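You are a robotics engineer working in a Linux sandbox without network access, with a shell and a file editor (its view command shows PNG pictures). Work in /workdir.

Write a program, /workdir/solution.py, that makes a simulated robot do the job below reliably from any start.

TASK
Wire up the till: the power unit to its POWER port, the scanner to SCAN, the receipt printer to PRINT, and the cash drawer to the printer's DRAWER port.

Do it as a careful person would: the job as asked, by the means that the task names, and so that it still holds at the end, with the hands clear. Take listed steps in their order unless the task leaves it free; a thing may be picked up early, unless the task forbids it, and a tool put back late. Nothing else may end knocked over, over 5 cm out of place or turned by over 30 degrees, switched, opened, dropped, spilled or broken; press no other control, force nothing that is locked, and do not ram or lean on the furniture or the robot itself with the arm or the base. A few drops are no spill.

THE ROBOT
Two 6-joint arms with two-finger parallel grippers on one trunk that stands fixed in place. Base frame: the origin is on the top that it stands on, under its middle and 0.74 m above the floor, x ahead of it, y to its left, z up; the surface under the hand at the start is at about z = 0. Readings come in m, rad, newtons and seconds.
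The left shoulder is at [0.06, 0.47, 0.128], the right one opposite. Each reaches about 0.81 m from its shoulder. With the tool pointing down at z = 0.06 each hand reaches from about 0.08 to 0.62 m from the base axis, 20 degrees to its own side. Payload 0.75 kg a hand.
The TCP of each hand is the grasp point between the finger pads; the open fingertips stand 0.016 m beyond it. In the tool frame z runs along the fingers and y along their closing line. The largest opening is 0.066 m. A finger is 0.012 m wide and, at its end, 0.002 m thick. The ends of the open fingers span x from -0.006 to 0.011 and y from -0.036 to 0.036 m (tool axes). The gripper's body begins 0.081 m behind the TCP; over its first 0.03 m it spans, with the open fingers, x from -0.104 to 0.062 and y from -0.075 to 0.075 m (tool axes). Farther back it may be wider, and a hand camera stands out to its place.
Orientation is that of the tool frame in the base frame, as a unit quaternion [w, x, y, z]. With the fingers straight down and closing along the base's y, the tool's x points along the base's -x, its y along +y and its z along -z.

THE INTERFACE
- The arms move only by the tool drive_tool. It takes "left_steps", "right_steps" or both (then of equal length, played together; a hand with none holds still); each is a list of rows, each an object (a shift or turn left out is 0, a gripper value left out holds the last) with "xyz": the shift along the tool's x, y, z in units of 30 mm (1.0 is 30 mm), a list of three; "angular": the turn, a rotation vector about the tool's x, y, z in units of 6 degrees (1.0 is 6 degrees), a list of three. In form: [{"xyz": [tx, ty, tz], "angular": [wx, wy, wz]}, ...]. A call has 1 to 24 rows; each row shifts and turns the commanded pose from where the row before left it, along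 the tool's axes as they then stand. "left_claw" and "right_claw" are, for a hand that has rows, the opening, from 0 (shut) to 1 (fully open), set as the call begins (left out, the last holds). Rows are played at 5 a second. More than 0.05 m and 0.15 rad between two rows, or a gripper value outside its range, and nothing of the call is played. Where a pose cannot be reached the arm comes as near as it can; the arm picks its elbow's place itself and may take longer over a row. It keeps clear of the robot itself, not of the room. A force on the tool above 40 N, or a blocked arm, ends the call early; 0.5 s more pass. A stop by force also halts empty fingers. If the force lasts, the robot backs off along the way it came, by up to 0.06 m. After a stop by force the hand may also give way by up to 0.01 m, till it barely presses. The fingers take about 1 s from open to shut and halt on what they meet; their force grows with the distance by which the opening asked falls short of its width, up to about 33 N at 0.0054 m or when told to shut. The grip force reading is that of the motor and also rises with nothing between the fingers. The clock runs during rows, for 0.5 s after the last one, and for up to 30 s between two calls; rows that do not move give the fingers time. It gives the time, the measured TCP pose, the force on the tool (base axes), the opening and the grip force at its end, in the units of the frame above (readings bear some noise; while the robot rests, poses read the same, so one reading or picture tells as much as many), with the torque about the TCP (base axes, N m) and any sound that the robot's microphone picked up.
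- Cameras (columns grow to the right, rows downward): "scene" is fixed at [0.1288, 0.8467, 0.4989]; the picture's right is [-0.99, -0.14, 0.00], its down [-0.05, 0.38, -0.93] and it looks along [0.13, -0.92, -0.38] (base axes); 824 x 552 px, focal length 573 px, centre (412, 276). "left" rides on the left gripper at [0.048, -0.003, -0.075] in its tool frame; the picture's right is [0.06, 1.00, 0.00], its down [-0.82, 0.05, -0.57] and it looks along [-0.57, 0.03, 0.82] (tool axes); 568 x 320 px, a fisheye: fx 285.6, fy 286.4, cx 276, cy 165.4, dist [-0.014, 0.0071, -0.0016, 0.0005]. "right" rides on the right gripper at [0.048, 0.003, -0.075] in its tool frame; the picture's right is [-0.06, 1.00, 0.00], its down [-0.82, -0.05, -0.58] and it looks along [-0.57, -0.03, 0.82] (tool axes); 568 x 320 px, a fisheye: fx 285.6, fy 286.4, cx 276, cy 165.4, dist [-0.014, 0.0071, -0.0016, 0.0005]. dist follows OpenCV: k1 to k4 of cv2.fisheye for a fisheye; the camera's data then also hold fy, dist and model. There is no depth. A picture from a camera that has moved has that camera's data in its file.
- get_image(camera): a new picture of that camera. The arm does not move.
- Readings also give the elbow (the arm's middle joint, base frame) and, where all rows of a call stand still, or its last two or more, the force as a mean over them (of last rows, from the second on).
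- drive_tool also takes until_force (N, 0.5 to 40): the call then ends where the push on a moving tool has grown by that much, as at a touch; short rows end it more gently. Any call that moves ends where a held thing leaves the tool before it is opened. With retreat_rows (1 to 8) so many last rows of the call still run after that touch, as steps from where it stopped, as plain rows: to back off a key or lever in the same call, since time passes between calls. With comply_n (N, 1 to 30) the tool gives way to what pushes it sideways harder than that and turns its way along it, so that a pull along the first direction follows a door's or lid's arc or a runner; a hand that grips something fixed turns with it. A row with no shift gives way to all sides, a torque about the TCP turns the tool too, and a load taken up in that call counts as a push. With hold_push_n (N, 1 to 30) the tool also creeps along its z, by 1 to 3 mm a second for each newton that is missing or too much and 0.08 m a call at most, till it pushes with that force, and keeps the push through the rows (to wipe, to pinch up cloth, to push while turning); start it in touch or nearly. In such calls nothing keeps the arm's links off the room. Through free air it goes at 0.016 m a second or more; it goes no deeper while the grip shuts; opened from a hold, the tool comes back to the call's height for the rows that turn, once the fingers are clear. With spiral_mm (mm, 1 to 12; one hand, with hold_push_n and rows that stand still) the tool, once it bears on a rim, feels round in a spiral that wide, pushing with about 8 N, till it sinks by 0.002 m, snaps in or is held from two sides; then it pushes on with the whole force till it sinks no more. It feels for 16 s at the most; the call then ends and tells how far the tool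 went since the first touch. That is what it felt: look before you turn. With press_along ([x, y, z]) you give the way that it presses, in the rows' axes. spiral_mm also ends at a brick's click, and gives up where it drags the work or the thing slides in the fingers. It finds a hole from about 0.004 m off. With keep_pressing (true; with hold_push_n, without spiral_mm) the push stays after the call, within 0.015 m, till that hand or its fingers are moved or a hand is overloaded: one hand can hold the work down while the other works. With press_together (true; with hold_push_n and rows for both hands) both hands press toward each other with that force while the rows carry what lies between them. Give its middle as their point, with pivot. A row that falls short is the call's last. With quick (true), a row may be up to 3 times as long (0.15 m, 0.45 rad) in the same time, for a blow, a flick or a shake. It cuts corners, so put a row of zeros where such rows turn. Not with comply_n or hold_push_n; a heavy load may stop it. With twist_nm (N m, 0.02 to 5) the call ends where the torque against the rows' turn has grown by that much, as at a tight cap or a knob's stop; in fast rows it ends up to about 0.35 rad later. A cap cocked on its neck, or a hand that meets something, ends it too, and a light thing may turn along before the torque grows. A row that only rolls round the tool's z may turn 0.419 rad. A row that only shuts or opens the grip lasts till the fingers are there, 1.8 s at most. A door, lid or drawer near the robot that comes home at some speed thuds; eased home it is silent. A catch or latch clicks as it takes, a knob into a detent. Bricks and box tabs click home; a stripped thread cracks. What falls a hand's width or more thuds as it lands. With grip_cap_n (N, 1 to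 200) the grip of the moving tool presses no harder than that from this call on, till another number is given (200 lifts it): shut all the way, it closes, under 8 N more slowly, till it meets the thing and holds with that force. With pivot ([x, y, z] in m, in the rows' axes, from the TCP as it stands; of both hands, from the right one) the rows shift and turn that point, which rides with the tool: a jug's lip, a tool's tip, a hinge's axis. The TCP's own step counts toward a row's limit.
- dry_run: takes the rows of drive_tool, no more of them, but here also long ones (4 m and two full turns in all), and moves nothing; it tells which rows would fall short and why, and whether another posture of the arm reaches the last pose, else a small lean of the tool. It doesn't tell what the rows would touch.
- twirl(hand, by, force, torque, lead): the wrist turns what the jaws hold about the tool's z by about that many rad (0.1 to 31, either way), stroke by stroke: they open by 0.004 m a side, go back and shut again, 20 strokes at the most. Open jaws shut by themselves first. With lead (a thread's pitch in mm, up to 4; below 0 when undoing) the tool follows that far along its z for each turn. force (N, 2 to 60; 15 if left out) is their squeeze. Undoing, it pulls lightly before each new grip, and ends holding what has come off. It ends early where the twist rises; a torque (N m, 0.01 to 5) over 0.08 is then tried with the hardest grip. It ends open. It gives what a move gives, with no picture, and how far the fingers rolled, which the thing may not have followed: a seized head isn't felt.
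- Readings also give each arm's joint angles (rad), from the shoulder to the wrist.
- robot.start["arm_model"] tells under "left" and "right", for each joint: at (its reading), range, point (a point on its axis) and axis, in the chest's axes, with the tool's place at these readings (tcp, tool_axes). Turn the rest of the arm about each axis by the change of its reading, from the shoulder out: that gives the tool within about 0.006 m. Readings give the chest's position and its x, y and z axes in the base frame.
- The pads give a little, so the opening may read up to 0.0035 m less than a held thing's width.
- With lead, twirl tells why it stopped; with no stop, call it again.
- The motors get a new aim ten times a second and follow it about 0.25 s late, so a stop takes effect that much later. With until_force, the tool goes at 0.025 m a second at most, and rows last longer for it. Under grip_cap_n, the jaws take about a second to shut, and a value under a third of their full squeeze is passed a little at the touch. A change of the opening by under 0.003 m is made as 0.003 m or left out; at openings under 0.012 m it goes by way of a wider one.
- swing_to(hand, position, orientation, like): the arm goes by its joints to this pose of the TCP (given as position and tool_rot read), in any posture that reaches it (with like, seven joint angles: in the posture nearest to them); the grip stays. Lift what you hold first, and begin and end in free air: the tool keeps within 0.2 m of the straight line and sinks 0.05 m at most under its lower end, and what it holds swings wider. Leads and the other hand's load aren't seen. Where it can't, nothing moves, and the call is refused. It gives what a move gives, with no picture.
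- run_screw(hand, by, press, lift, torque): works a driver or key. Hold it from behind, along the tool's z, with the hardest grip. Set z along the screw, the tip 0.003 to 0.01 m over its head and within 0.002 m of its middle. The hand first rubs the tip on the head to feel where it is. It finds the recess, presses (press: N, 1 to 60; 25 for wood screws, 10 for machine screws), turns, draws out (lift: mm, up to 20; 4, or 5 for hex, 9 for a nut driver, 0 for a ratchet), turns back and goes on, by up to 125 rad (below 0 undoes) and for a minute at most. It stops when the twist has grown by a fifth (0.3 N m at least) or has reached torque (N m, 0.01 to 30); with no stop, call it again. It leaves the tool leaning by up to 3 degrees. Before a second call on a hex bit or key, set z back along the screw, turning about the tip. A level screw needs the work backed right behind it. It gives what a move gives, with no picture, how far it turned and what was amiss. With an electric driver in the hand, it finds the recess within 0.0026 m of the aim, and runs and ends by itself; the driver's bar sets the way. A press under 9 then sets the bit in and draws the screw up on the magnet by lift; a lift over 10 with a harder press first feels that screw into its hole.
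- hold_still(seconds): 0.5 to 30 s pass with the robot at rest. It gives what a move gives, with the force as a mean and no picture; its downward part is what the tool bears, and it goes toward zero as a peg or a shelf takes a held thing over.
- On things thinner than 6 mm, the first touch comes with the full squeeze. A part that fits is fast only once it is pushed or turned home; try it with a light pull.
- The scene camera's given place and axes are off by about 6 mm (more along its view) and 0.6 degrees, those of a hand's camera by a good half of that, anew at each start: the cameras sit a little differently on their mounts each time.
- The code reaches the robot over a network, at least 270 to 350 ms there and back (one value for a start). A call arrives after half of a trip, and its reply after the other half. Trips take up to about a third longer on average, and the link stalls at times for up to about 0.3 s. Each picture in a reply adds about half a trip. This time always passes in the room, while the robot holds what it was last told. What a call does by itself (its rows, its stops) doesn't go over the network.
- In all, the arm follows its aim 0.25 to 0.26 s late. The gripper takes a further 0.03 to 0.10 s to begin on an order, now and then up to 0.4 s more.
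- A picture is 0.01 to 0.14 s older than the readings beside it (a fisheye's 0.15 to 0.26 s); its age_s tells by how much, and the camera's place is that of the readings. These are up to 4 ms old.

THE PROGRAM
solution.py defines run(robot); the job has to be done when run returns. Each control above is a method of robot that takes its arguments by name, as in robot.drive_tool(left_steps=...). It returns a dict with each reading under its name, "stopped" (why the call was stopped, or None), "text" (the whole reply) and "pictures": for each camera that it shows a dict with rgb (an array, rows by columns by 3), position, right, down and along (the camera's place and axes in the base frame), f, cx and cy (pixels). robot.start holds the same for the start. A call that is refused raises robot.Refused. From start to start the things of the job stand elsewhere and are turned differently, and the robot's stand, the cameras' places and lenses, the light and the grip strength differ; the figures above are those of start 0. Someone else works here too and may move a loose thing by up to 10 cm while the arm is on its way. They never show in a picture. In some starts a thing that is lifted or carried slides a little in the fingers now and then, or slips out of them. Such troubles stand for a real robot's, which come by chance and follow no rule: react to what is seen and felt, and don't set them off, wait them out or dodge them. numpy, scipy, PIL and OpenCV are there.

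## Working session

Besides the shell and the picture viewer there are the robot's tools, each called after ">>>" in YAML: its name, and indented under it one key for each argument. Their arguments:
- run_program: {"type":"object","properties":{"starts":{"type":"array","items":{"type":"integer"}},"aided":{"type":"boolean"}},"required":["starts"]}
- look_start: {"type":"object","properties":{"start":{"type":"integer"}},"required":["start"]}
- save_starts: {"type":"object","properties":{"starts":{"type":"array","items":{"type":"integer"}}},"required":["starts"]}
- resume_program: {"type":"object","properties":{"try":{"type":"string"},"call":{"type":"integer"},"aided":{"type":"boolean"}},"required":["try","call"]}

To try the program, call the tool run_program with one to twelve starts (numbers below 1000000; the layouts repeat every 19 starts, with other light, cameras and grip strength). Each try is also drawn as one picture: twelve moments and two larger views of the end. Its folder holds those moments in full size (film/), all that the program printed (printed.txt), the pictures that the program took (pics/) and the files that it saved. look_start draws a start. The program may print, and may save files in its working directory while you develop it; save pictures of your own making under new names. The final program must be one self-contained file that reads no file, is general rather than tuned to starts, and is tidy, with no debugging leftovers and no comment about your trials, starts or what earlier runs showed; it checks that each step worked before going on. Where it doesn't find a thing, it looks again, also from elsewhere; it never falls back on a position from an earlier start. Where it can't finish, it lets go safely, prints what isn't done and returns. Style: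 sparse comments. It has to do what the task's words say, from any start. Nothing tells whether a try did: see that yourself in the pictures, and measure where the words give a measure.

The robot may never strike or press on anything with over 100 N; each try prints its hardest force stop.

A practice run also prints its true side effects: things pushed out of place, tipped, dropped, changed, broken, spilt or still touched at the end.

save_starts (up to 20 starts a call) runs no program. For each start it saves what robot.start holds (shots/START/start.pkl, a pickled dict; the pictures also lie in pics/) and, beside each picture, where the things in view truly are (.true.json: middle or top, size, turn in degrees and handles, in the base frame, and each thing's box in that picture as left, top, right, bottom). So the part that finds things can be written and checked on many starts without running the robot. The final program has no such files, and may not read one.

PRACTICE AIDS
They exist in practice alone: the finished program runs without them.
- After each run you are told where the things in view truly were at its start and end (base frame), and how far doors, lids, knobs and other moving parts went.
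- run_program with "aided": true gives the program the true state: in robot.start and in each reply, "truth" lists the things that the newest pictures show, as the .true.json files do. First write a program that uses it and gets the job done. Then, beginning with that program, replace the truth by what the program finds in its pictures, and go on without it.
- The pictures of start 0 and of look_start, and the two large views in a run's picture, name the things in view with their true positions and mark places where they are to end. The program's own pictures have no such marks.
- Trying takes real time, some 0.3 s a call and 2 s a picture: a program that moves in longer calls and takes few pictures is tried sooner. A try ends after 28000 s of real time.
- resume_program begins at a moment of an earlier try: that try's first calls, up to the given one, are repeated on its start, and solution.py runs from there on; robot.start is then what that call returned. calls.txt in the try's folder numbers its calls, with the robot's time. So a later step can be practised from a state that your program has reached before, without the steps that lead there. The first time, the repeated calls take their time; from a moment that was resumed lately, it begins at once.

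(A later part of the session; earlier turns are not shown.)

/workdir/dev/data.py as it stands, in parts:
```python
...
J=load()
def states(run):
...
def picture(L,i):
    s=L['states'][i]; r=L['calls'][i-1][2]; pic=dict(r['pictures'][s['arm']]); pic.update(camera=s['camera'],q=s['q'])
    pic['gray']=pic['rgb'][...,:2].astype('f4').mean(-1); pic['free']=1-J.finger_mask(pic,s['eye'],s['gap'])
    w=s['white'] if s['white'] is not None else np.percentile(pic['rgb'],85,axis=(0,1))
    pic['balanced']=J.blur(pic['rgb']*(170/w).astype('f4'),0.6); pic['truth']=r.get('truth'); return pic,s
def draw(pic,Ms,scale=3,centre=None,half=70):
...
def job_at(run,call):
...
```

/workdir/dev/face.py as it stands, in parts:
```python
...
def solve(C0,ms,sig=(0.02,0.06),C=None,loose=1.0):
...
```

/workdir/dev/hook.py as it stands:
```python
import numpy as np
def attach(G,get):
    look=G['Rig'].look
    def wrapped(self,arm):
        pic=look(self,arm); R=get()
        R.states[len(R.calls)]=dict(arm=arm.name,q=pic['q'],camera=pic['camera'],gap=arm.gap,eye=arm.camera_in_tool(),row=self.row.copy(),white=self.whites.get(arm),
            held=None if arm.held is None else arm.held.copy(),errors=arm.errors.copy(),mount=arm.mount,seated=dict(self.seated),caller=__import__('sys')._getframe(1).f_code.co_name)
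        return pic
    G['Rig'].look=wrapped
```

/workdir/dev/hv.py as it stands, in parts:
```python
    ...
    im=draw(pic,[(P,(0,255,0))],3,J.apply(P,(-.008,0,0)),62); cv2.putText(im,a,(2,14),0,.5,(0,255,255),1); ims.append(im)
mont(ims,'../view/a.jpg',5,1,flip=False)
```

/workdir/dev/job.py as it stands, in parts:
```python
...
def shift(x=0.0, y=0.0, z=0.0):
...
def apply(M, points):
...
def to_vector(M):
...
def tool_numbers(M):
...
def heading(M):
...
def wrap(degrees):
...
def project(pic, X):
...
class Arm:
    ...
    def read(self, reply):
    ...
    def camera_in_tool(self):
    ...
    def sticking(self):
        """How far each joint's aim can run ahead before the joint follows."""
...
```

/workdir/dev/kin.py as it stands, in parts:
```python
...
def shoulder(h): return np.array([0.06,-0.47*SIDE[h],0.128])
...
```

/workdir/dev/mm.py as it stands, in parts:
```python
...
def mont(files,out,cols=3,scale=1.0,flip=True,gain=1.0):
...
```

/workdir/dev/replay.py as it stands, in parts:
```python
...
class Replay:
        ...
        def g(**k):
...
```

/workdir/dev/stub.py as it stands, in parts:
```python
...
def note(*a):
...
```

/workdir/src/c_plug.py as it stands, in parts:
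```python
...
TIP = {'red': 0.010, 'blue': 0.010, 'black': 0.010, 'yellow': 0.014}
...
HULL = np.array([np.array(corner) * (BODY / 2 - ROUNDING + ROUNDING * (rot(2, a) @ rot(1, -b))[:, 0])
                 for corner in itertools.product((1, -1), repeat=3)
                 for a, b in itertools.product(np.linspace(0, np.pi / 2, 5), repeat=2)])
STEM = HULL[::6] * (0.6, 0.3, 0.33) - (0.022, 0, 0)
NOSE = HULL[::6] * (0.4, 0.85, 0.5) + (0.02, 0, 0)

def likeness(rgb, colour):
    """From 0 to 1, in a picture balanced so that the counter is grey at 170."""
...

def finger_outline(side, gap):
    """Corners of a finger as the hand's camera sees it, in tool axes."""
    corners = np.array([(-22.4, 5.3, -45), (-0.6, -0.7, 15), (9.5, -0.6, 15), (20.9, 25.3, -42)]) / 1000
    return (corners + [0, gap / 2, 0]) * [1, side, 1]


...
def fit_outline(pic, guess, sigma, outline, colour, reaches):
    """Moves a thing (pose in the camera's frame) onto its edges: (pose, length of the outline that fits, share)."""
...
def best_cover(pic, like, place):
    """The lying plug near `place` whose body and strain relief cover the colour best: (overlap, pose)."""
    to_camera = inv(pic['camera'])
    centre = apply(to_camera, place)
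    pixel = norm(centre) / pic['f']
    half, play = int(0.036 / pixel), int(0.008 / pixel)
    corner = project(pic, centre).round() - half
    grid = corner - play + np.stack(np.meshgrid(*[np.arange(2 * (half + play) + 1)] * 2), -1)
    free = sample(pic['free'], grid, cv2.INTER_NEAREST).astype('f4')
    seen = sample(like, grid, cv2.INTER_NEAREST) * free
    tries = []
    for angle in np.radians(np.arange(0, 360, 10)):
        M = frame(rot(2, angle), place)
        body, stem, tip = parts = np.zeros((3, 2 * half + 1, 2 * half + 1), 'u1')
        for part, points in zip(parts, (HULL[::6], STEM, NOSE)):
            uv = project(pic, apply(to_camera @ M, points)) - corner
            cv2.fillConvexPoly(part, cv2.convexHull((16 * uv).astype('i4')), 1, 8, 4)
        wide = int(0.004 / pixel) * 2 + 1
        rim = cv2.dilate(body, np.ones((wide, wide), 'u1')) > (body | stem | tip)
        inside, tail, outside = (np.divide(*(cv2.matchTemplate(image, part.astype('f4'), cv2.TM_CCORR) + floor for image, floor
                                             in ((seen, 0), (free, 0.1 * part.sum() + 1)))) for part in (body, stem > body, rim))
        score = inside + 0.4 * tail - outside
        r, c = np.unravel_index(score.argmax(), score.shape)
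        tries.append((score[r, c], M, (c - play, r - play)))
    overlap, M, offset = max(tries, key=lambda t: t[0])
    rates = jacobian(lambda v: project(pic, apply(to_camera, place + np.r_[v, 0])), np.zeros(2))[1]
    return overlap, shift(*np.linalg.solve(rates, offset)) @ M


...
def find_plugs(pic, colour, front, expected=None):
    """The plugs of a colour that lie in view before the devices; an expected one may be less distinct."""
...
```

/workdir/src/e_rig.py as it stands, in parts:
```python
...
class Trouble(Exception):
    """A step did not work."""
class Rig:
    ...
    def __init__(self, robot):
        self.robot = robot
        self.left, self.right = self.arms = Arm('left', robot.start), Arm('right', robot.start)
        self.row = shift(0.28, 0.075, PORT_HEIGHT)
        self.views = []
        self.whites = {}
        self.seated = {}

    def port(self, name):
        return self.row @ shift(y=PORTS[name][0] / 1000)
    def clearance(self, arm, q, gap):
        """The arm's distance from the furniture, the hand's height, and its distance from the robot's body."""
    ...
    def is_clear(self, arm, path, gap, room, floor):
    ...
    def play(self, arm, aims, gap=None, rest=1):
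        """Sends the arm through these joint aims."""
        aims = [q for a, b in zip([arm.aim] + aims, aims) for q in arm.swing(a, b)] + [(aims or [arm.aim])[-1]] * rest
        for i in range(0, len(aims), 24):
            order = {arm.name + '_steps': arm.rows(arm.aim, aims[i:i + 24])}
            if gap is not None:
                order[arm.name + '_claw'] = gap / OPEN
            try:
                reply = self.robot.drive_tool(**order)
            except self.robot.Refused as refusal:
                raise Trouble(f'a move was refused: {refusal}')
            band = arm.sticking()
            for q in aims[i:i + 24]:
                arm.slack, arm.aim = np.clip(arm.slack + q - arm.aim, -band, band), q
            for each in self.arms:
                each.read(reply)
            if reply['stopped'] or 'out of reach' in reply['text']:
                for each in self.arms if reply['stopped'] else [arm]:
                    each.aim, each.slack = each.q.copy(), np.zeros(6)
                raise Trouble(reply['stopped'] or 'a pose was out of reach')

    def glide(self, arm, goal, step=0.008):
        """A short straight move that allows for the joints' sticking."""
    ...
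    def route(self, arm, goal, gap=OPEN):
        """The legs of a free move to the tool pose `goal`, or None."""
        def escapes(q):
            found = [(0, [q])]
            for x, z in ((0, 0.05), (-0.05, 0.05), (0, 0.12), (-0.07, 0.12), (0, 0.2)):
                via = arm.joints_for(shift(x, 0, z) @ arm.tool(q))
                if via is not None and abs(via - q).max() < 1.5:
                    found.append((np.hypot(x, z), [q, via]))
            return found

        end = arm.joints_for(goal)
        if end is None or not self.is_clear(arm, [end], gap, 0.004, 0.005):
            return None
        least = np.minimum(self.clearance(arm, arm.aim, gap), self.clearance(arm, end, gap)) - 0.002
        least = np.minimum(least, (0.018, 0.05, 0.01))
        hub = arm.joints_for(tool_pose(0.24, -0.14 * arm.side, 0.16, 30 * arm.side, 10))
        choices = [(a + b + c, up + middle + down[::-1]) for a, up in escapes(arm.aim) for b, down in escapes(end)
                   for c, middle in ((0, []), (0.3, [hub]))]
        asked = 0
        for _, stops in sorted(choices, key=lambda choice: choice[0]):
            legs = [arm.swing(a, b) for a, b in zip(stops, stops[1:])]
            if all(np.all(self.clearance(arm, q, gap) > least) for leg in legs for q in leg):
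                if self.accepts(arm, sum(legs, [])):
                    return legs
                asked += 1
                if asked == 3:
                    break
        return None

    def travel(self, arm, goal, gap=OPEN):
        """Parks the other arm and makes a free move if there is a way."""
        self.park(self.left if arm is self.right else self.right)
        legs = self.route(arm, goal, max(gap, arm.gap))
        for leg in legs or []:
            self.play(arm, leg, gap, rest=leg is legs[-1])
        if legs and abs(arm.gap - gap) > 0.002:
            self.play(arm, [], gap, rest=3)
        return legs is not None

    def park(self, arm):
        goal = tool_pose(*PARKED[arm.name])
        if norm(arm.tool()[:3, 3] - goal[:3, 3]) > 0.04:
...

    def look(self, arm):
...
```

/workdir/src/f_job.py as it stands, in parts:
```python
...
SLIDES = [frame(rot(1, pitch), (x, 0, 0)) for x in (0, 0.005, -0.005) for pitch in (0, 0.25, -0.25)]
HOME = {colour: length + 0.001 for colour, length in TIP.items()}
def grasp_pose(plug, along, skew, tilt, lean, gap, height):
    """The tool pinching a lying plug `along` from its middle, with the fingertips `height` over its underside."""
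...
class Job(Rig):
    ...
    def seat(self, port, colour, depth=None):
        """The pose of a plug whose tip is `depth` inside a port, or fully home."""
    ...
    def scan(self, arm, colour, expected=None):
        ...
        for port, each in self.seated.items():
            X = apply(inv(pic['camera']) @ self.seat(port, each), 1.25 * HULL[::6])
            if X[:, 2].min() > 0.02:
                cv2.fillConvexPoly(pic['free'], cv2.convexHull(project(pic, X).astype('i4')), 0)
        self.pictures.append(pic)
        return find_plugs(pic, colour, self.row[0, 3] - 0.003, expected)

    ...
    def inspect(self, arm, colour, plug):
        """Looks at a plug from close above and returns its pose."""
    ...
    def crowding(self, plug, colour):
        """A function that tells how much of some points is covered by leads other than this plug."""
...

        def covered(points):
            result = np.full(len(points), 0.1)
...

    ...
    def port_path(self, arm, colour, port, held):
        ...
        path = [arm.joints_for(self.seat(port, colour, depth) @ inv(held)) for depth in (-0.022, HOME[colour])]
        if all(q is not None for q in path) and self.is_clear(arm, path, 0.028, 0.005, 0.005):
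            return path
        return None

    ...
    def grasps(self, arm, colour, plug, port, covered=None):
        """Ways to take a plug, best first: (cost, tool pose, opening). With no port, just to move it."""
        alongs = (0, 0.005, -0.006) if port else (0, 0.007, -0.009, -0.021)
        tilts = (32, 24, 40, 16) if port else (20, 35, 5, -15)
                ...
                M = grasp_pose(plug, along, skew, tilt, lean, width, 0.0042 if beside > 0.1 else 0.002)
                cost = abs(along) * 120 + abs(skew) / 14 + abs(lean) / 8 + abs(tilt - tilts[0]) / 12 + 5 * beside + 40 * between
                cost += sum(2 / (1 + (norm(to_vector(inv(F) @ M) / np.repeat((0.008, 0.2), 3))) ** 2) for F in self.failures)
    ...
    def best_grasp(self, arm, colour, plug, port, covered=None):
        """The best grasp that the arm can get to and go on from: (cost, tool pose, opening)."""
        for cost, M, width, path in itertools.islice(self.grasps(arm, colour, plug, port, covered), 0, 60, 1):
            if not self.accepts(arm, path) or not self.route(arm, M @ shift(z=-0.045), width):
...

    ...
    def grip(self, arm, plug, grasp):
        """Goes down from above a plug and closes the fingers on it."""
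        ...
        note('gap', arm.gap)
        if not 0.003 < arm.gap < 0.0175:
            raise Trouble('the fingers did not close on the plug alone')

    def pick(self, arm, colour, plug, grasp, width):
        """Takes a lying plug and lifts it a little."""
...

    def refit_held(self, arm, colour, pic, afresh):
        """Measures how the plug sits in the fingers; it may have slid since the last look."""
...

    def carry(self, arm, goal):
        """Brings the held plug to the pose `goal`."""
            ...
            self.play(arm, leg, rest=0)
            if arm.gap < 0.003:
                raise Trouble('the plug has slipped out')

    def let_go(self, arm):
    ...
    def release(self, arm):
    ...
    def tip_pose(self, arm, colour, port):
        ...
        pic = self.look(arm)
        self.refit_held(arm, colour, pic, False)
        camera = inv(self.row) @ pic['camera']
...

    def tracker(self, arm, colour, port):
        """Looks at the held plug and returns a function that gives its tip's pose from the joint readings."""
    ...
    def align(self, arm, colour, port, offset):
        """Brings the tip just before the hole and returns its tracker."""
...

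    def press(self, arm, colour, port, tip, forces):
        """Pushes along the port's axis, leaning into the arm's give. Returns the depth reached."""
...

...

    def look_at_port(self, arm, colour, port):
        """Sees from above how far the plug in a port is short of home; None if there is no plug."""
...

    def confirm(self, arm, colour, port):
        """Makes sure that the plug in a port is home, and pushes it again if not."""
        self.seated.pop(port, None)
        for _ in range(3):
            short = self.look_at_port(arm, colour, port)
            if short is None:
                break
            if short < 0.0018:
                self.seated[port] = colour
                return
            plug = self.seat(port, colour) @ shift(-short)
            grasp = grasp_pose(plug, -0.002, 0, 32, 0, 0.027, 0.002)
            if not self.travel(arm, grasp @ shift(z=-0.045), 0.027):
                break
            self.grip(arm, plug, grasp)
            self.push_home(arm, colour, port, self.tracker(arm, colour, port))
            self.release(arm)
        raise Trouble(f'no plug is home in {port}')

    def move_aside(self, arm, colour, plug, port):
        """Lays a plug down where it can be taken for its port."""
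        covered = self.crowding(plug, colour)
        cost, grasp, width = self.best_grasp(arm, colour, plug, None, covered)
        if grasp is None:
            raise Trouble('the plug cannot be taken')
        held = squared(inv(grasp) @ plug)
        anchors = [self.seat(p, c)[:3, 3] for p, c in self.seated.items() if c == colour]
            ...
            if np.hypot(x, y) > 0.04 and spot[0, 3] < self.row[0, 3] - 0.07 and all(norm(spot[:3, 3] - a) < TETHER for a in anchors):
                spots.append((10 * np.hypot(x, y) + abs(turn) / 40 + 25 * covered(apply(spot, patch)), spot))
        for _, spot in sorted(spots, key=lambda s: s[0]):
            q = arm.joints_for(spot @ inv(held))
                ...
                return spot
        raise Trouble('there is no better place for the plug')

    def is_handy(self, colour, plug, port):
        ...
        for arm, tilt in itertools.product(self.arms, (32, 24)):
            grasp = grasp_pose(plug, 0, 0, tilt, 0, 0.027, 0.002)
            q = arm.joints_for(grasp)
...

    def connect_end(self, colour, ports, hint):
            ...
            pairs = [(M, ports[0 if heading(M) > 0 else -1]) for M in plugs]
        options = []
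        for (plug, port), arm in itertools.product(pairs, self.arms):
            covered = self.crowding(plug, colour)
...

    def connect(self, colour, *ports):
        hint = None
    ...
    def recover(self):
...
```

View /workdir/view/a.jpg

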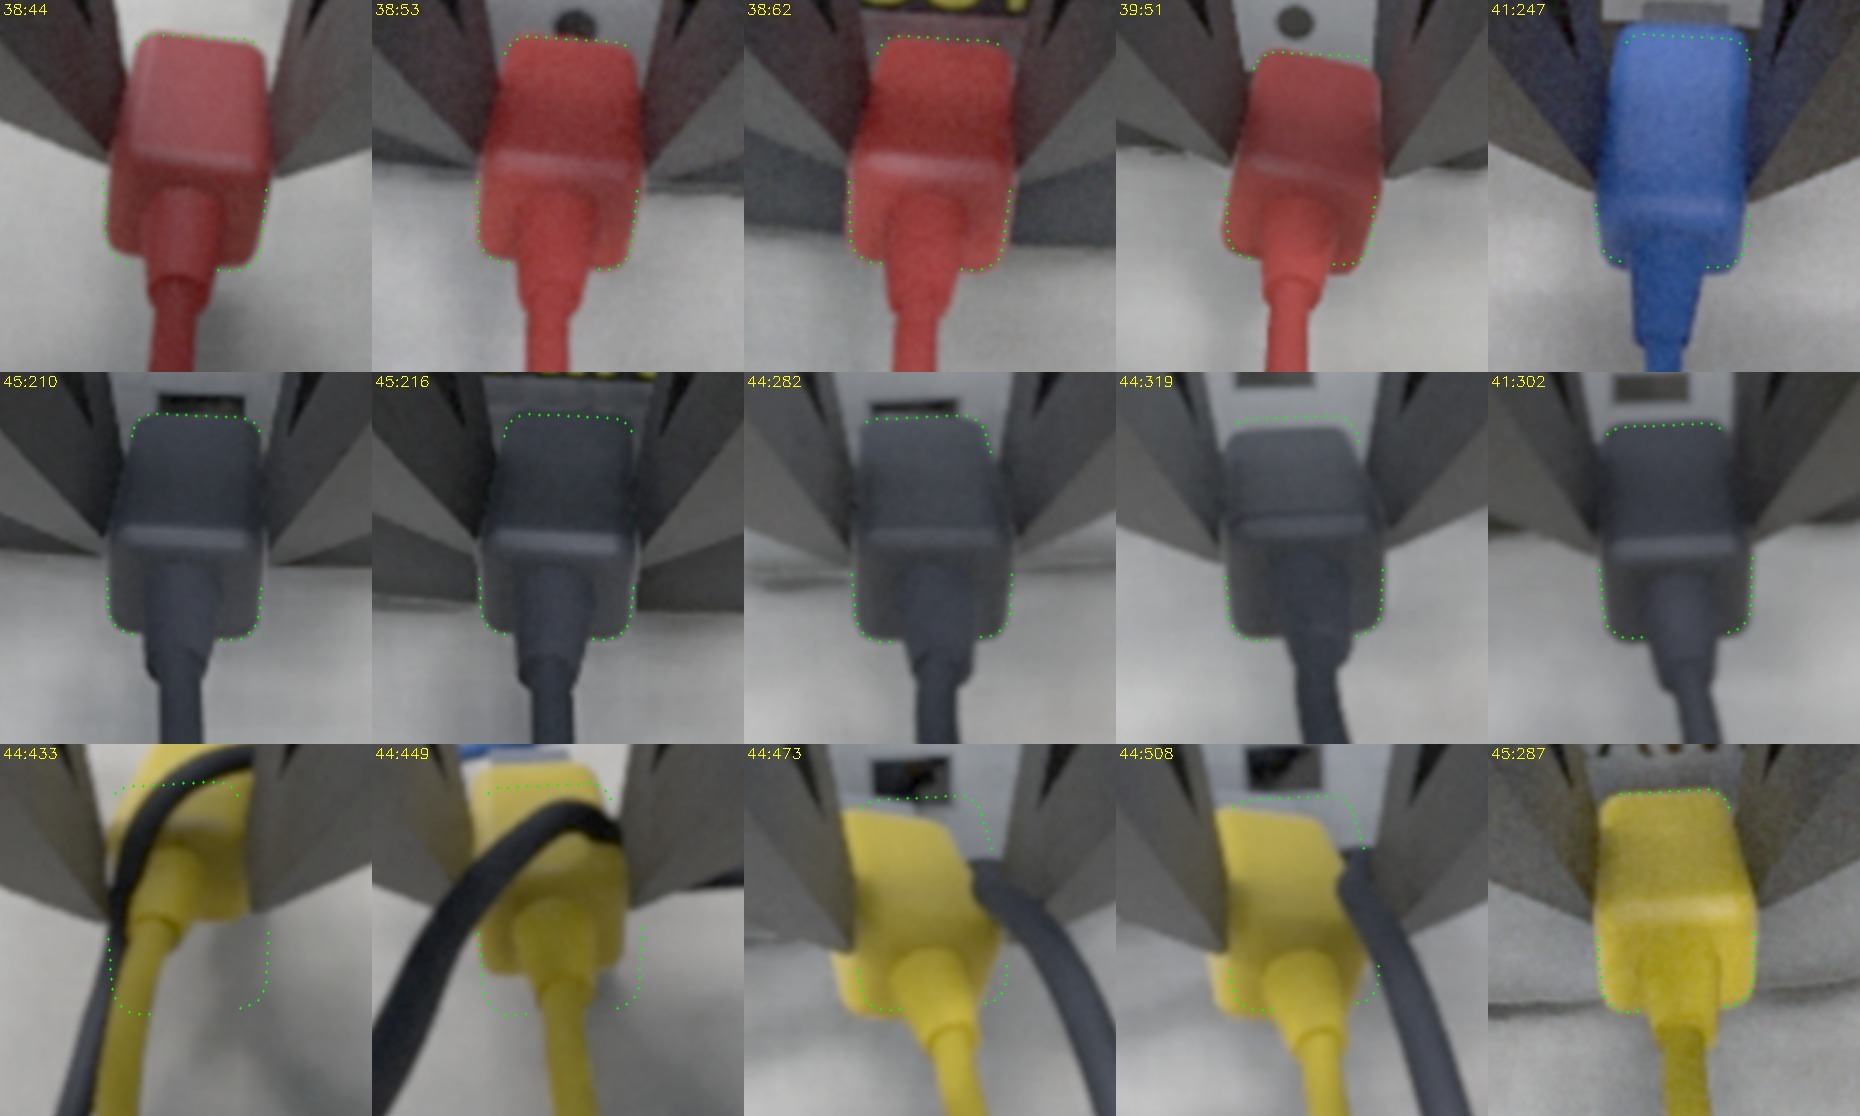

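```bash
cd /workdir/dev; cat > sl.py <<'E'
from data import *
for run in sorted(r for r in os.listdir('../runs') if any(r.startswith(a) for a in sys.argv[1:])):
    L=states(run); prev=None; out=[]
    for i in sorted(L['states']):
        s=L['states'][i]
        if s['held'] is None: prev=None; continue
        tool=s['camera']@J.inv(s['eye']); P=tool@s['held']; T=[t for t in L['calls'][i-1][2].get('truth') or [] if t['name'].endswith('plug')]
        t=min(T,key=lambda t:J.norm(t['centre']-P[:3,3]),default=None)
        if t is None: continue
        if prev is None: H0=s['held']
        Q=tool@H0; d=(J.inv(Q)@np.r_[t['centre'],1])[:3]*1000
        cur=np.r_[(t['centre']-Q[:3,3])*1000,J.wrap(t['yaw']+90-J.heading(Q)),90-t.get('tilt',90)+np.degrees(Q[2,0])]
        if prev is None: out.append(f'\n {i} {t["name"][:3]}')
        if prev is None or n==0 or abs(cur-prev).max()>2.2: out.append(f'{i}:'+' '.join('%.0f'%v for v in cur)+f' g{s["gap"]*1e4:.0f}|')
        n=0 if prev is None else n+1; prev=cur
    print(run,' '.join(out))
E
python3 sl.py 017
```

```text
017_start38 
 44 red 44:1 -2 2 0 1 g162| 49:0 -1 1 1 1 g162| 
 86 red 86:-0 -3 1 -0 1 g158| 90:-0 -2 1 -0 1 g158| 
 119 red 119:-2 3 1 -1 1 g158| 123:-4 -2 2 -0 1 g158| 176:-4 -2 1 -1 4 g158| 
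 216 blu 216:2 -2 1 -0 3 g158| 221:-1 -2 1 -0 2 g158| 
 251 blu 251:-1 3 1 -1 3 g158| 256:-2 -1 1 -1 3 g158| 
 285 bla 285:1 -2 -0 -1 1 g158| 290:-3 -1 1 0 -0 g158| 
 318 bla 318:-2 2 3 -1 3 g158| 323:-3 -0 3 -1 3 g158|
017_start39 
 46 red 46:9 -3 1 0 1 g168| 51:7 -0 1 1 1 g165| 64:6 -1 1 -1 3 g157| 
 87 red 87:7 3 1 -1 2 g157| 92:5 -2 1 -1 1 g157|
017_start40 
017_start41 
 95 red 95:1 -4 1 -1 -0 g160| 100:1 -1 2 1 0 g160| 
 131 red 131:2 1 -1 -1 1 g160| 136:-0 -2 -0 -1 0 g160| 
 193 blu 193:2 -3 1 -1 -1 g160| 199:0 -2 0 -0 -1 g160| 
 241 blu 241:2 0 1 -1 -0 g160| 247:2 -1 -1 0 -17 g160| 
 296 bla 296:3 -6 1 -1 1 g160| 302:-2 -3 1 0 -3 g160| 
 343 bla 343:3 5 2 -0 -0 g160| 349:-3 -2 3 -1 -1 g160|
017_start42 
017_start43 
 44 red 44:-1 -0 0 0 1 g159| 49:-4 2 0 0 0 g159| 
 80 red 80:-4 6 1 0 0 g159| 85:-7 0 1 -0 2 g159| 
 116 blu 116:-2 -1 0 1 2 g159| 121:-4 0 0 0 -2 g159| 
 155 blu 155:-1 2 2 -0 3 g159| 160:-4 0 1 -0 -3 g159| 
 275 blu 275:-4 0 1 -0 1 g159| 279:-4 0 1 0 1 g159| 
 313 bla 313:-1 3 2 -0 3 g159| 318:-4 1 3 -0 3 g159| 
 352 bla 352:-2 -1 1 -1 2 g159| 357:-4 1 1 1 2 g159| 
 390 yel 390:-0 1 3 0 -0 g159| 395:-1 0 3 0 -2 g159| 
 426 yel 426:-1 -1 -0 0 1 g159| 431:-2 1 1 1 1 g159| 453:-1 1 1 2 5 g159|
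017_start44 
 49 red 49:-4 -2 1 1 0 g158| 55:-9 2 1 1 1 g158| 70:-9 3 1 1 4 g158| 
 87 red 87:-1 4 1 0 0 g158| 91:-4 2 1 0 1 g158| 
 123 blu 123:-3 -2 1 1 1 g158| 128:-7 3 2 1 1 g158| 
 159 blu 159:2 3 1 1 2 g158| 164:-4 2 1 0 2 g158| 
 225 bla 225:-3 -5 2 1 1 g158| 230:-4 2 1 1 1 g158| 
 273 bla 273:3 3 2 1 2 g163| 278:-1 3 1 0 2 g163| 311:-2 3 1 1 6 g158| 319:-2 3 1 2 8 g158| 
 396 yel 396:3 -0 1 0 -1 g158| 402:3 2 0 -0 0 g158| 
 433 yel 433:8 16 1 -14 2 g161| 
 449 yel 449:1 9 1 2 0 g161| 453:9 6 -2 15 -2 g178| 471:10 6 -3 10 -0 g172|
017_start45 
 43 red 43:0 -6 3 -0 1 g160| 48:-0 -6 3 -0 0 g160| 
 92 red 92:-1 -5 1 -0 -0 g160| 97:-1 -5 2 -1 -1 g160| 
 127 blu 127:1 -5 2 -1 1 g160| 132:-2 -5 2 -0 1 g160| 
 165 blu 165:-3 1 2 -0 3 g160| 170:-4 -5 2 -1 3 g160| 
 201 bla 201:-1 -6 2 -1 0 g160| 206:-3 -5 2 -0 -0 g160| 216:-3 -5 3 -0 -3 g160| 
 234 bla 234:-7 1 1 0 2 g160| 239:-8 -4 2 -1 2 g160| 
 269 yel 269:-1 -8 1 -0 2 g160| 274:-7 -5 1 -0 2 g160| 
 307 yel 307:-9 -4 1 1 0 g160| 311:-7 -5 0 0 0 g160|
```

```bash
cd /workdir; cat > dev/ed.py <<'E'
class Ed:
    def __init__(s,f): s.f='/workdir/src/'+f; s.s=open(s.f).read()
    def __enter__(s): return s
    def __exit__(s,t,*a):
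        if t is None: open(s.f,'w').write(s.s)
    def rep(s,a,b):
        assert a in s.s,a
        s.s=s.s.replace(a,b,1)
    def between(s,a,b,new):
        i=s.s.index(a); j=s.s.index(b,i); s.s=s.s[:i]+new+s.s[j:]
E
cd dev; python3 - <<'E'
from ed import Ed
with Ed('e_rig.py') as e:
    e.rep("        self.seated = {}\n","        self.seated = {}\n        self.snapped = False\n")
    e.rep("            band = arm.sticking()\n","            self.snapped |= 'snap' in reply['text']\n            band = arm.sticking()\n")
    e.between("        legs = self.route(arm, goal, max(gap, arm.gap))","    def park(",'''        legs = self.route(arm, goal, gap)
        if legs is None:
            return False
        if arm.gap > gap + 0.002:
            self.play(arm, [], gap, rest=3)
        for leg in legs:
            self.play(arm, leg, gap if leg is legs[-1] else None, rest=leg is legs[-1])
        if arm.gap < gap - 0.002:
            self.play(arm, [], gap, rest=3)
        return True

''')
    e.rep("""        least = np.minimum(self.clearance(arm, arm.aim, gap), self.clearance(arm, end, gap)) - 0.002
""","""        least = np.minimum(self.clearance(arm, arm.aim, gap), self.clearance(arm, end, gap)) - 0.002
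""")
with Ed('c_plug.py') as e:
    e.rep("def finger_outline(",'''def silhouette(pic, M, *solids):
    """The pixels that convex solids cover, given in the frame M."""
    mask = np.zeros(pic['gray'].shape, 'u1')
    for points in solids:
        X = apply(inv(pic['camera']) @ M, points)
        if X[:, 2].min() > 0.02:
            cv2.fillConvexPoly(mask, cv2.convexHull(project(pic, X).round().astype('i4')), 1)
    return mask


def lead_cover(pic, colour):
    """How far each pixel shows a lead of this colour; shadows do not count as black."""
    like = likeness(pic['balanced'], colour).astype('f4')
    return np.clip((like - 0.55) / 0.2, 0, 1) if colour == 'black' else like


def finger_outline(''')
    e.rep("STEM = HULL[::6] *","BOX = HULL[::6]\nSTEM = BOX *"); e.rep("NOSE = HULL[::6]","NOSE = BOX"); e.rep("(HULL[::6], STEM","(BOX, STEM")
with Ed('f_job.py') as e:
    e.between("            X = apply(inv(pic['camera']) @ self.seat(port, each)","        self.pictures.append(pic)","            pic['free'] &= 1 - silhouette(pic, self.seat(port, each), 1.25 * BOX)\n")
    e.between("            to_camera = inv(pic['camera'])\n            own","        def covered(",'''            own = silhouette(pic, plug, 1.15 * BOX, BOX * (1, 0.5, 0.6) - (0.028, 0, 0.001))
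            nose = silhouette(pic, plug, BOX * (0.6, 1, 0.9) + (0.023, 0, 0))
            cover = [lead_cover(pic, c) * (1 - (own * (c == colour) | nose * (c in (colour, 'black')))) for c in TIP]
            layers.append((pic, inv(pic['camera']), np.max(cover, 0)))

''')
    e.rep("self.is_clear(arm, path, 0.028, 0.005, 0.005)","self.is_clear(arm, path, 0.028, 0.0025, 0.005)")
    e.rep("alongs = (0, 0.005, -0.006) if port else (0, 0.007, -0.009, -0.021)","alongs = (-0.003, 0.001, -0.008) if port else (-0.003, 0.007, -0.009, -0.021)")
    e.rep("cost = abs(along) * 120","cost = abs(along - alongs[0]) * 120")
    e.rep("0, 60, 1):","60):")
    e.rep("""        if not 0.003 < arm.gap < 0.0175:
            raise Trouble('the fingers did not close on the plug alone')
""","""        if arm.gap < 0.003:
            raise Trouble('the fingers missed the plug')
""")
    e.between("    def refit_held(","    def carry(",'''    def refit_held(self, arm, colour, pic):
        """Measures how the plug sits in the fingers, where it may have slid. Returns how much of its outline fits."""
        if arm.gap < 0.012:
            raise Trouble('the plug has slipped')
        eye = arm.camera_in_tool()
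        guess = inv(eye) @ arm.held
        M, count, _ = fit_outline(pic, guess, (0.001, 0.001, 0.001, 0.01, 0.02, 0.004), plug_outline, colour, (6, 4, 2, 2))
        fits = [fit_outline(pic, guess @ slide, (0.003, 0.001, 0.002, 0.03, 0.08, 0.01), plug_outline, colour, (10, 6, 3, 2, 2))
                for slide in SLIDES]
        slid = max(fits, key=lambda fit: fit[1] - 1000 * norm((fit[0] - guess)[:3, 3]))
        note('held', False, arm.gap, 'wide', to_vector(inv(guess) @ slid[0]) * 1000, *slid[1:], 'near', to_vector(inv(guess) @ M) * 1000, count, 0)
        if slid[1] >= count + 9:
            M, count, _ = slid
            note('slid', to_vector(inv(guess) @ M) * 1000, count)
        if count >= 15:
            arm.held = eye @ M
        return count

    def check_hold(self, arm, colour):
        """Makes sure that the fingers hold the plug and no other lead with it."""
        pic = self.look(arm)
        count = self.refit_held(arm, colour, pic)
        between = silhouette(pic, pic['camera'] @ inv(arm.camera_in_tool()) @ arm.held, BOX * (0.8, 0.8, 0.8)) & pic['free']
        foreign = np.max([lead_cover(pic, c) for c in TIP if c != colour], 0)[between > 0].sum() / (between.sum() + 1)
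        note('hold', count, foreign, arm.gap)
        if count < 17 or foreign > 0.06 or arm.gap > 0.0175:
            raise Trouble('the fingers do not hold the plug alone and squarely')

''')
    e.rep("self.refit_held(arm, colour, pic, False)","self.refit_held(arm, colour, pic)")
    e.between("    def press(","    def look_at_port(",'''    def press(self, arm, colour, port, tip):
        """Pushes the plug along the port's axis, harder step by step, till it snaps in. Returns whether it is in."""
        aim, q, first = arm.aim, arm.q, tip()
        axes, rates = self.port(port)[:3, :3], arm.rates(arm.q)
        lever = (self.port(port) @ first - arm.tool())[:3, 3]
        load = rates.T @ np.r_[axes[:, 0], np.cross(lever, axes[:, 0])] / STIFFNESS
        roll, yaw = (np.linalg.solve(rates, np.r_[np.cross(lever, w), w]) for w in np.radians(axes.T[::2]))
        rocking = np.repeat([roll + yaw, -roll - yaw, yaw - roll, roll - yaw], 2, 0)
        # The shoulder gives way, and the arm counts as blocked if it lags by more.
        most = min(28, 0.118 / abs(load).max())
        depths, side, self.snapped = [first[0, 3]], np.zeros(3), False
        for force, rock in ((0, 0), (6, 0), (11, 0), (16, 0), (20, 0.7), (24, 1), (28, 1.5), (28, 2), (28, 2), (36, 2)):
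            force = min(force, most * max(1, force / 28))
            reach = max(depths[-1], 0.004) - depths[0]
            goal = aim + np.linalg.solve(rates, np.r_[axes @ (side + (reach, 0, 0)), 0, 0, 0]) + force * load
            aims = [(arm.aim + goal) / 2] + (list(goal + rock * rocking) if rock else []) + [goal]
            try:
                self.play(arm, aims)
            except Trouble:
                note('stop', force, tip()[:3, 3] * 1000, self.snapped)
                return self.snapped or tip()[0, 3] > 0.006
            now = tip()[:3, 3]
            note('press', force, now * 1000, arm.force, self.snapped)
            depths.append(now[0])
            if force < 1:
                first[1:3, 3] = now[1:]
            else:
                side[1:] -= 0.7 * (now - first[:3, 3])[1:]
            missed = (force > 10 and now[0] < 0.0033) or (force > 15 and now[0] < min(0.0055, depths[1] + 0.0012))
            if self.snapped or missed or -arm.force @ axes[:, 0] > 32 or now[0] > HOME[colour] + 0.004:
                break
        self.play(arm, list(np.linspace(arm.aim, arm.q + aim - q, 3)[1:]))
        return self.snapped or depths[-1] > 0.006

    def insert(self, arm, colour, port):
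        """Puts the held plug into a port and lets go of it."""
        self.check_hold(arm, colour)
        self.carry(arm, self.seat(port, colour, -0.022))
        for offset in np.array([(0, 0), (0, 0), (0, 1.5), (0, -1.5)]) / 1000:
            tip = self.align(arm, colour, port, offset)
            if self.press(arm, colour, port, tip):
                return self.release(arm)
            self.glide(arm, shift(-0.022 - tip()[0, 3]) @ arm.tool())
        raise Trouble('the plug did not find the hole')

''')
    e.between("    def confirm(","    def move_aside(",'''    def confirm(self, arm, colour, port):
        """Makes sure that the plug in a port is home; if it is not, takes it afresh and pushes again."""
        self.seated.pop(port, None)
        for attempt in range(5):
            short = self.look_at_port(arm, colour, port)
            if short is None:
                break
            if short < 0.0014 + 0.0003 * attempt:
                self.seated[port] = colour
                return
            plug = self.seat(port, colour) @ shift(-short)
            grasp = grasp_pose(plug, -0.003, 0, 32, 0, 0.027, 0.002)
            arms = sorted(self.arms, key=lambda a: abs(a.shoulder[1] - plug[1, 3]) + 0.04 * (a is arm))
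            arm = next((a for a in arms if self.travel(a, grasp @ shift(z=-0.045), 0.027)), None)
            if arm is None:
                break
            self.grip(arm, plug, grasp)
            if attempt < 4:
                self.press(arm, colour, port, self.tracker(arm, colour, port))
                self.release(arm)
        raise Trouble(f'no plug is home in {port}')

''')
    e.rep('''    def move_aside(self, arm, colour, plug, port):
        """Lays a plug down where it can be taken for its port."""
''','''    def move_aside(self, arm, colour, plug, port, stuck=None):
        """Lays a plug down where it can be taken for its port, pulling a `stuck` other end along. Returns the place."""
''')
    e.rep("""            raise Trouble('the plug cannot be taken')
""","""            return None
""")
    e.rep("""                spots.append((10 * np.hypot(x, y) + abs(turn) / 40 + 25 * covered(apply(spot, patch)), spot))
""","""                slack = 0 if stuck is None else max(0, norm((plug - stuck)[:2, 3]) + 0.08 - norm((spot - stuck)[:2, 3]))
                spots.append((10 * np.hypot(x, y) + abs(turn) / 40 + 25 * covered(apply(spot, patch)) + 100 * slack, spot))
""")
    e.rep("        raise Trouble('there is no better place for the plug')\n","        return None\n")
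    e.rep("grasp = grasp_pose(plug, 0, 0, tilt, 0, 0.027, 0.002)","grasp = grasp_pose(plug, -0.003, 0, tilt, 0, 0.027, 0.002)")
    e.between("        options = []\n","    def connect(self",'''        options, stuck = [], None
        for plug, port in pairs:
            covered, costs = self.crowding(plug, colour), []
            # A lead that is pushed rather than pulled can roll its other plug over.
            pushed = max(norm((M - plug)[:2, 3]) - norm((M - self.port(port))[:2, 3]) for M, _ in pairs)
            for arm in self.arms:
                cost = next(self.grasps(arm, colour, plug, port, covered), (np.inf,))[0]
                if cost > 6:
                    cost = min(cost, 6 + next(self.grasps(arm, colour, plug, None, covered), (np.inf,))[0])
                costs.append(cost)
                reach = norm(plug[:3, 3] - arm.shoulder) + 4 * abs(self.port(port)[1, 3] - arm.shoulder[1])
                options.append((cost + 2 * reach + 25 * max(pushed, 0), arm, plug, port))
            if min(costs) > 20 and len(pairs) == 2:
                stuck = plug
        note('options', [(round(c, 1), a.name[0], M[:2, 3].round(3).tolist(), round(heading(M)), p) for c, a, M, p in options])
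        _, arm, plug, port = min(options, key=lambda option: option[0] + 100 * (option[2] is stuck))
        plug = self.inspect(arm, colour, plug)
        cost, grasp, width = self.best_grasp(arm, colour, plug, port, self.crowding(plug, colour))
        note('grasp', colour, port, arm.name, plug[:3, 3] * 1000, heading(plug), cost, None if grasp is None else tool_numbers(grasp)[3:])
        if cost > 7 or stuck is not None:
            spot = self.move_aside(arm, colour, plug, port, stuck)
            if spot is not None:
                return spot
        if grasp is None:
            raise Trouble('the plug cannot be taken')
        self.pick(arm, colour, plug, grasp, width)
        try:
            self.insert(arm, colour, port)
        except Trouble as trouble:
            note('TROUBLE', trouble)
            self.recover()
        self.confirm(arm, colour, port)
        self.failures = []

''')
E
cat > cv.py <<'E'
"""cv.py run:call:colour ... : cover map round the plug nearest the picture's middle."""
from data import *
from mm import mont
ims=[]
for a in sys.argv[1:]:
    run,i,col=a.split(':'); i=int(i); run=run if '_' in run else '017_start'+run; job,L=job_at(run,i); pic=job.pictures[-1]
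    plug=min(J.find_plugs(pic,col,job.row[0,3]),key=lambda M:J.norm(M[:3,3]-pic['camera'][:3,3])); cov=job.crowding(plug,col); arm=getattr(job,L['states'][i]['arm'])
    cover=cov.__closure__[0].cell_contents[-1][2]; pic=dict(pic); b=pic['balanced'].copy(); b[...,1]+=120*cover*(np.indices(cover.shape).sum(0)%2); pic['balanced']=b
    im=draw(pic,[(plug,(255,0,255))],2,plug[:3,3],80); g=next(job.grasps(arm,col,plug,None,cov),(99,))
    cv2.putText(im,a+' %.1f'%g[0],(2,14),0,.5,(0,255,255),1); ims.append(im)
mont(ims,'../view/a.jpg',5,1,flip=False)
E
python3 cv.py 44:366:yellow 44:424:yellow 44:440:yellow 44:387:yellow 43:382:yellow 45:261:yellow 45:226:black 45:71:red 38:344:yellow 41:332:black
```

```text
Traceback (most recent call last):
  File "/workdir/dev/cv.py", line 7, in <module>
    plug=min(J.find_plugs(pic,col,job.row[0,3]),key=lambda M:J.norm(M[:3,3]-pic['camera'][:3,3])); cov=job.crowding(plug,col); arm=getattr(job,L['states'][i]['arm'])
                                                                                                                                               ~~~~~~~~~~~^^^
KeyError: 387
```

View /workdir/view/a.jpg

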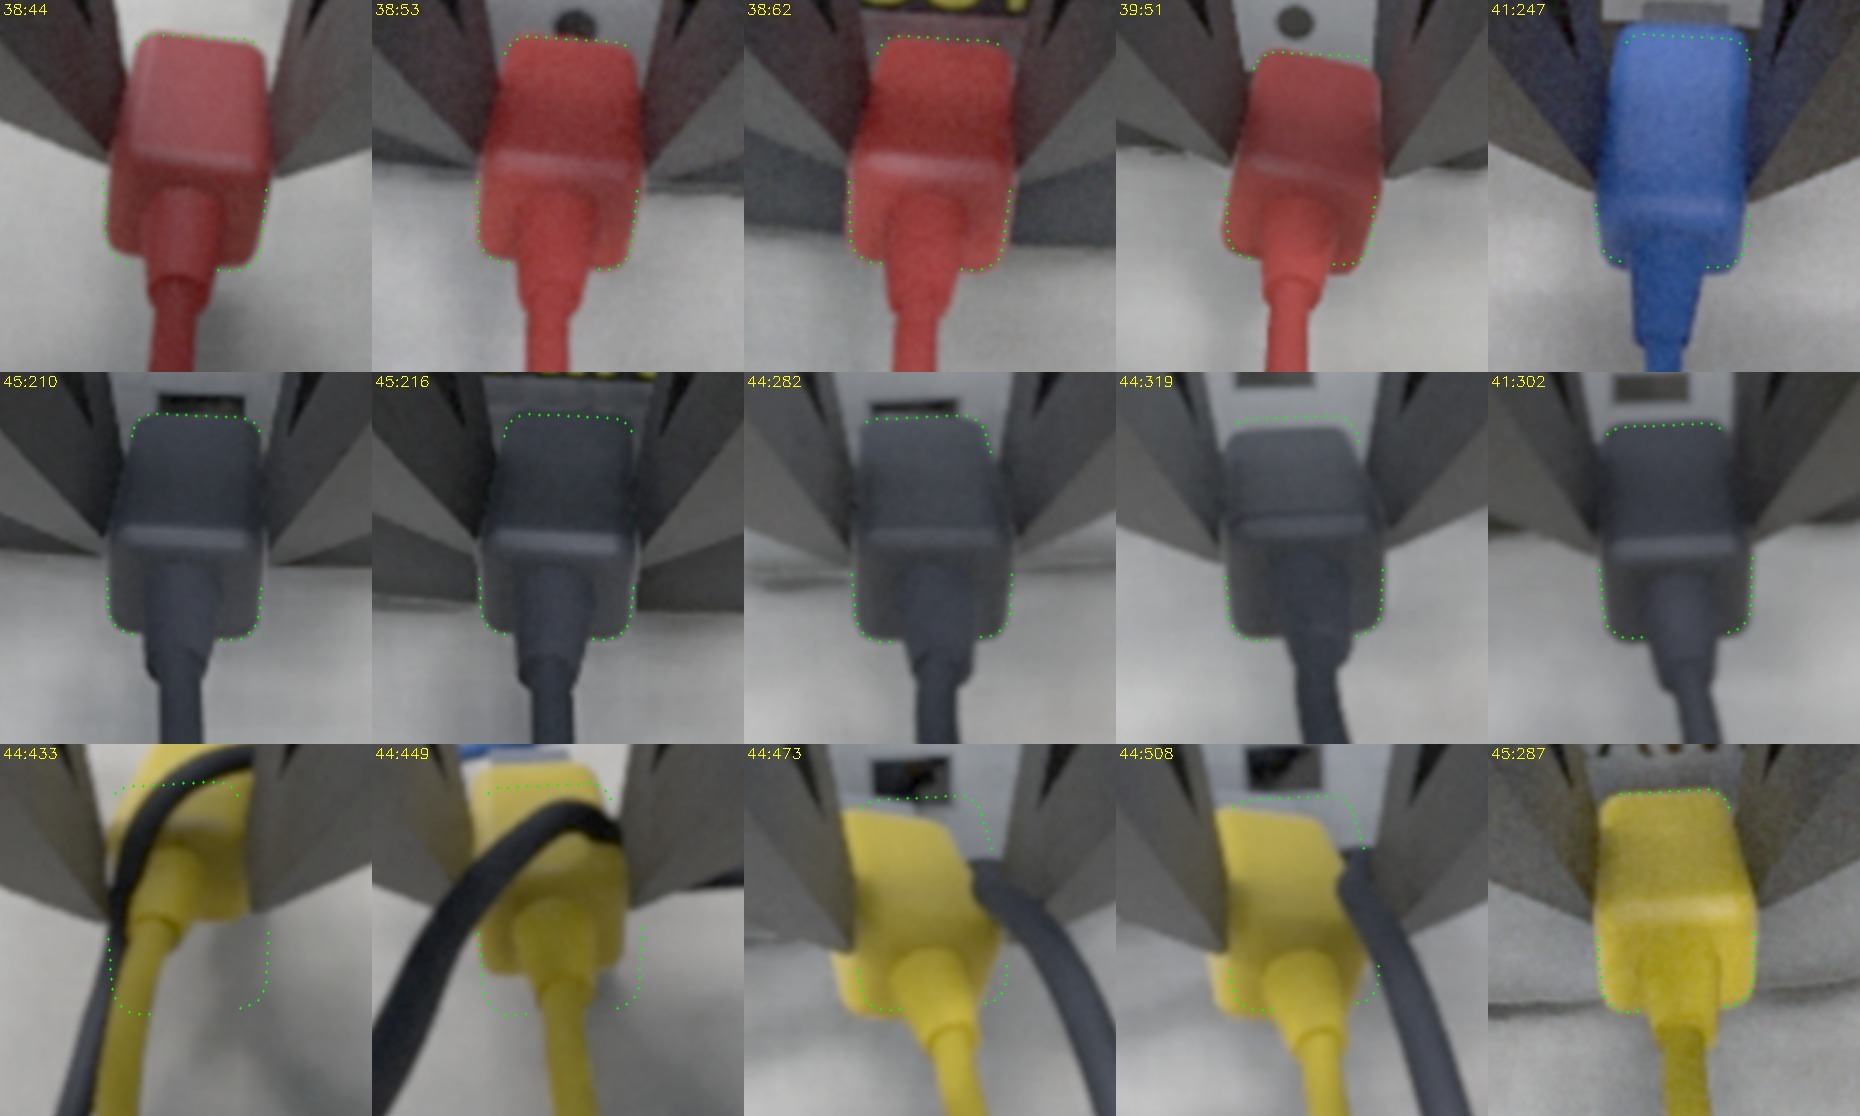

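```bash
cd /workdir; ls; ls dev runs; wc -l src/*.py; cat dev/build.sh
```

```text
dev
pics
runs
shots
solution.py
src
start0
view
dev:
__pycache__
aims.py
al.pkl
ba.pkl
ba.py
build.sh
c1.py
cv.py
data.py
ed.py
em.pkl
em.py
exp_head.py
face.py
fm.py
glob_.py
h1.py
hd.py
hook.py
hs.py
hv.py
job.py
k1.py
k2.py
kin.py
log.py
mm.py
mont.py
nt.sh
obs.pkl
pl.py
plan.py
plug.py
pv.py
replay.py
resume.py
sl.py
st.py
stub.py
t1.py
t10.py
t2.py
t3.py
t4.py
t5.py
t6.py
t7.py
t8.py
t9.py
top.py
tx.py
u1.py
u10.py
u2.py
u3.py
u4.py
u5.py
u6.py
u7.py
u8.pkl
u8.py
u9.py
v1.py
v2.py
v3.py
v4.py
v5.py
v6.py
v6b.py
vl.py

runs:
015_start0
015_start3
016_start20
016_start21
016_start22
016_start24
016_start25
016_start26
016_start27
016_start28
016_start29
016_start30
017_start38
017_start39
017_start40
017_start41
017_start42
017_start43
017_start44
017_start45
   91 src/a_geom.py
  191 src/b_face.py
  208 src/c_plug.py
  125 src/d_arm.py
  237 src/e_rig.py
  513 src/f_job.py
 1365 total
cd /workdir; cat src/?_*.py > dev/job.py
python3 - <<Q
s=open('/workdir/dev/job.py').read(); compile(s,'job','exec')
open('/workdir/solution.py','w').write('LIMIT=${1:-4}\nSOURCE='+repr(s)+'\n'+open('/workdir/dev/stub.py').read())
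Q
```

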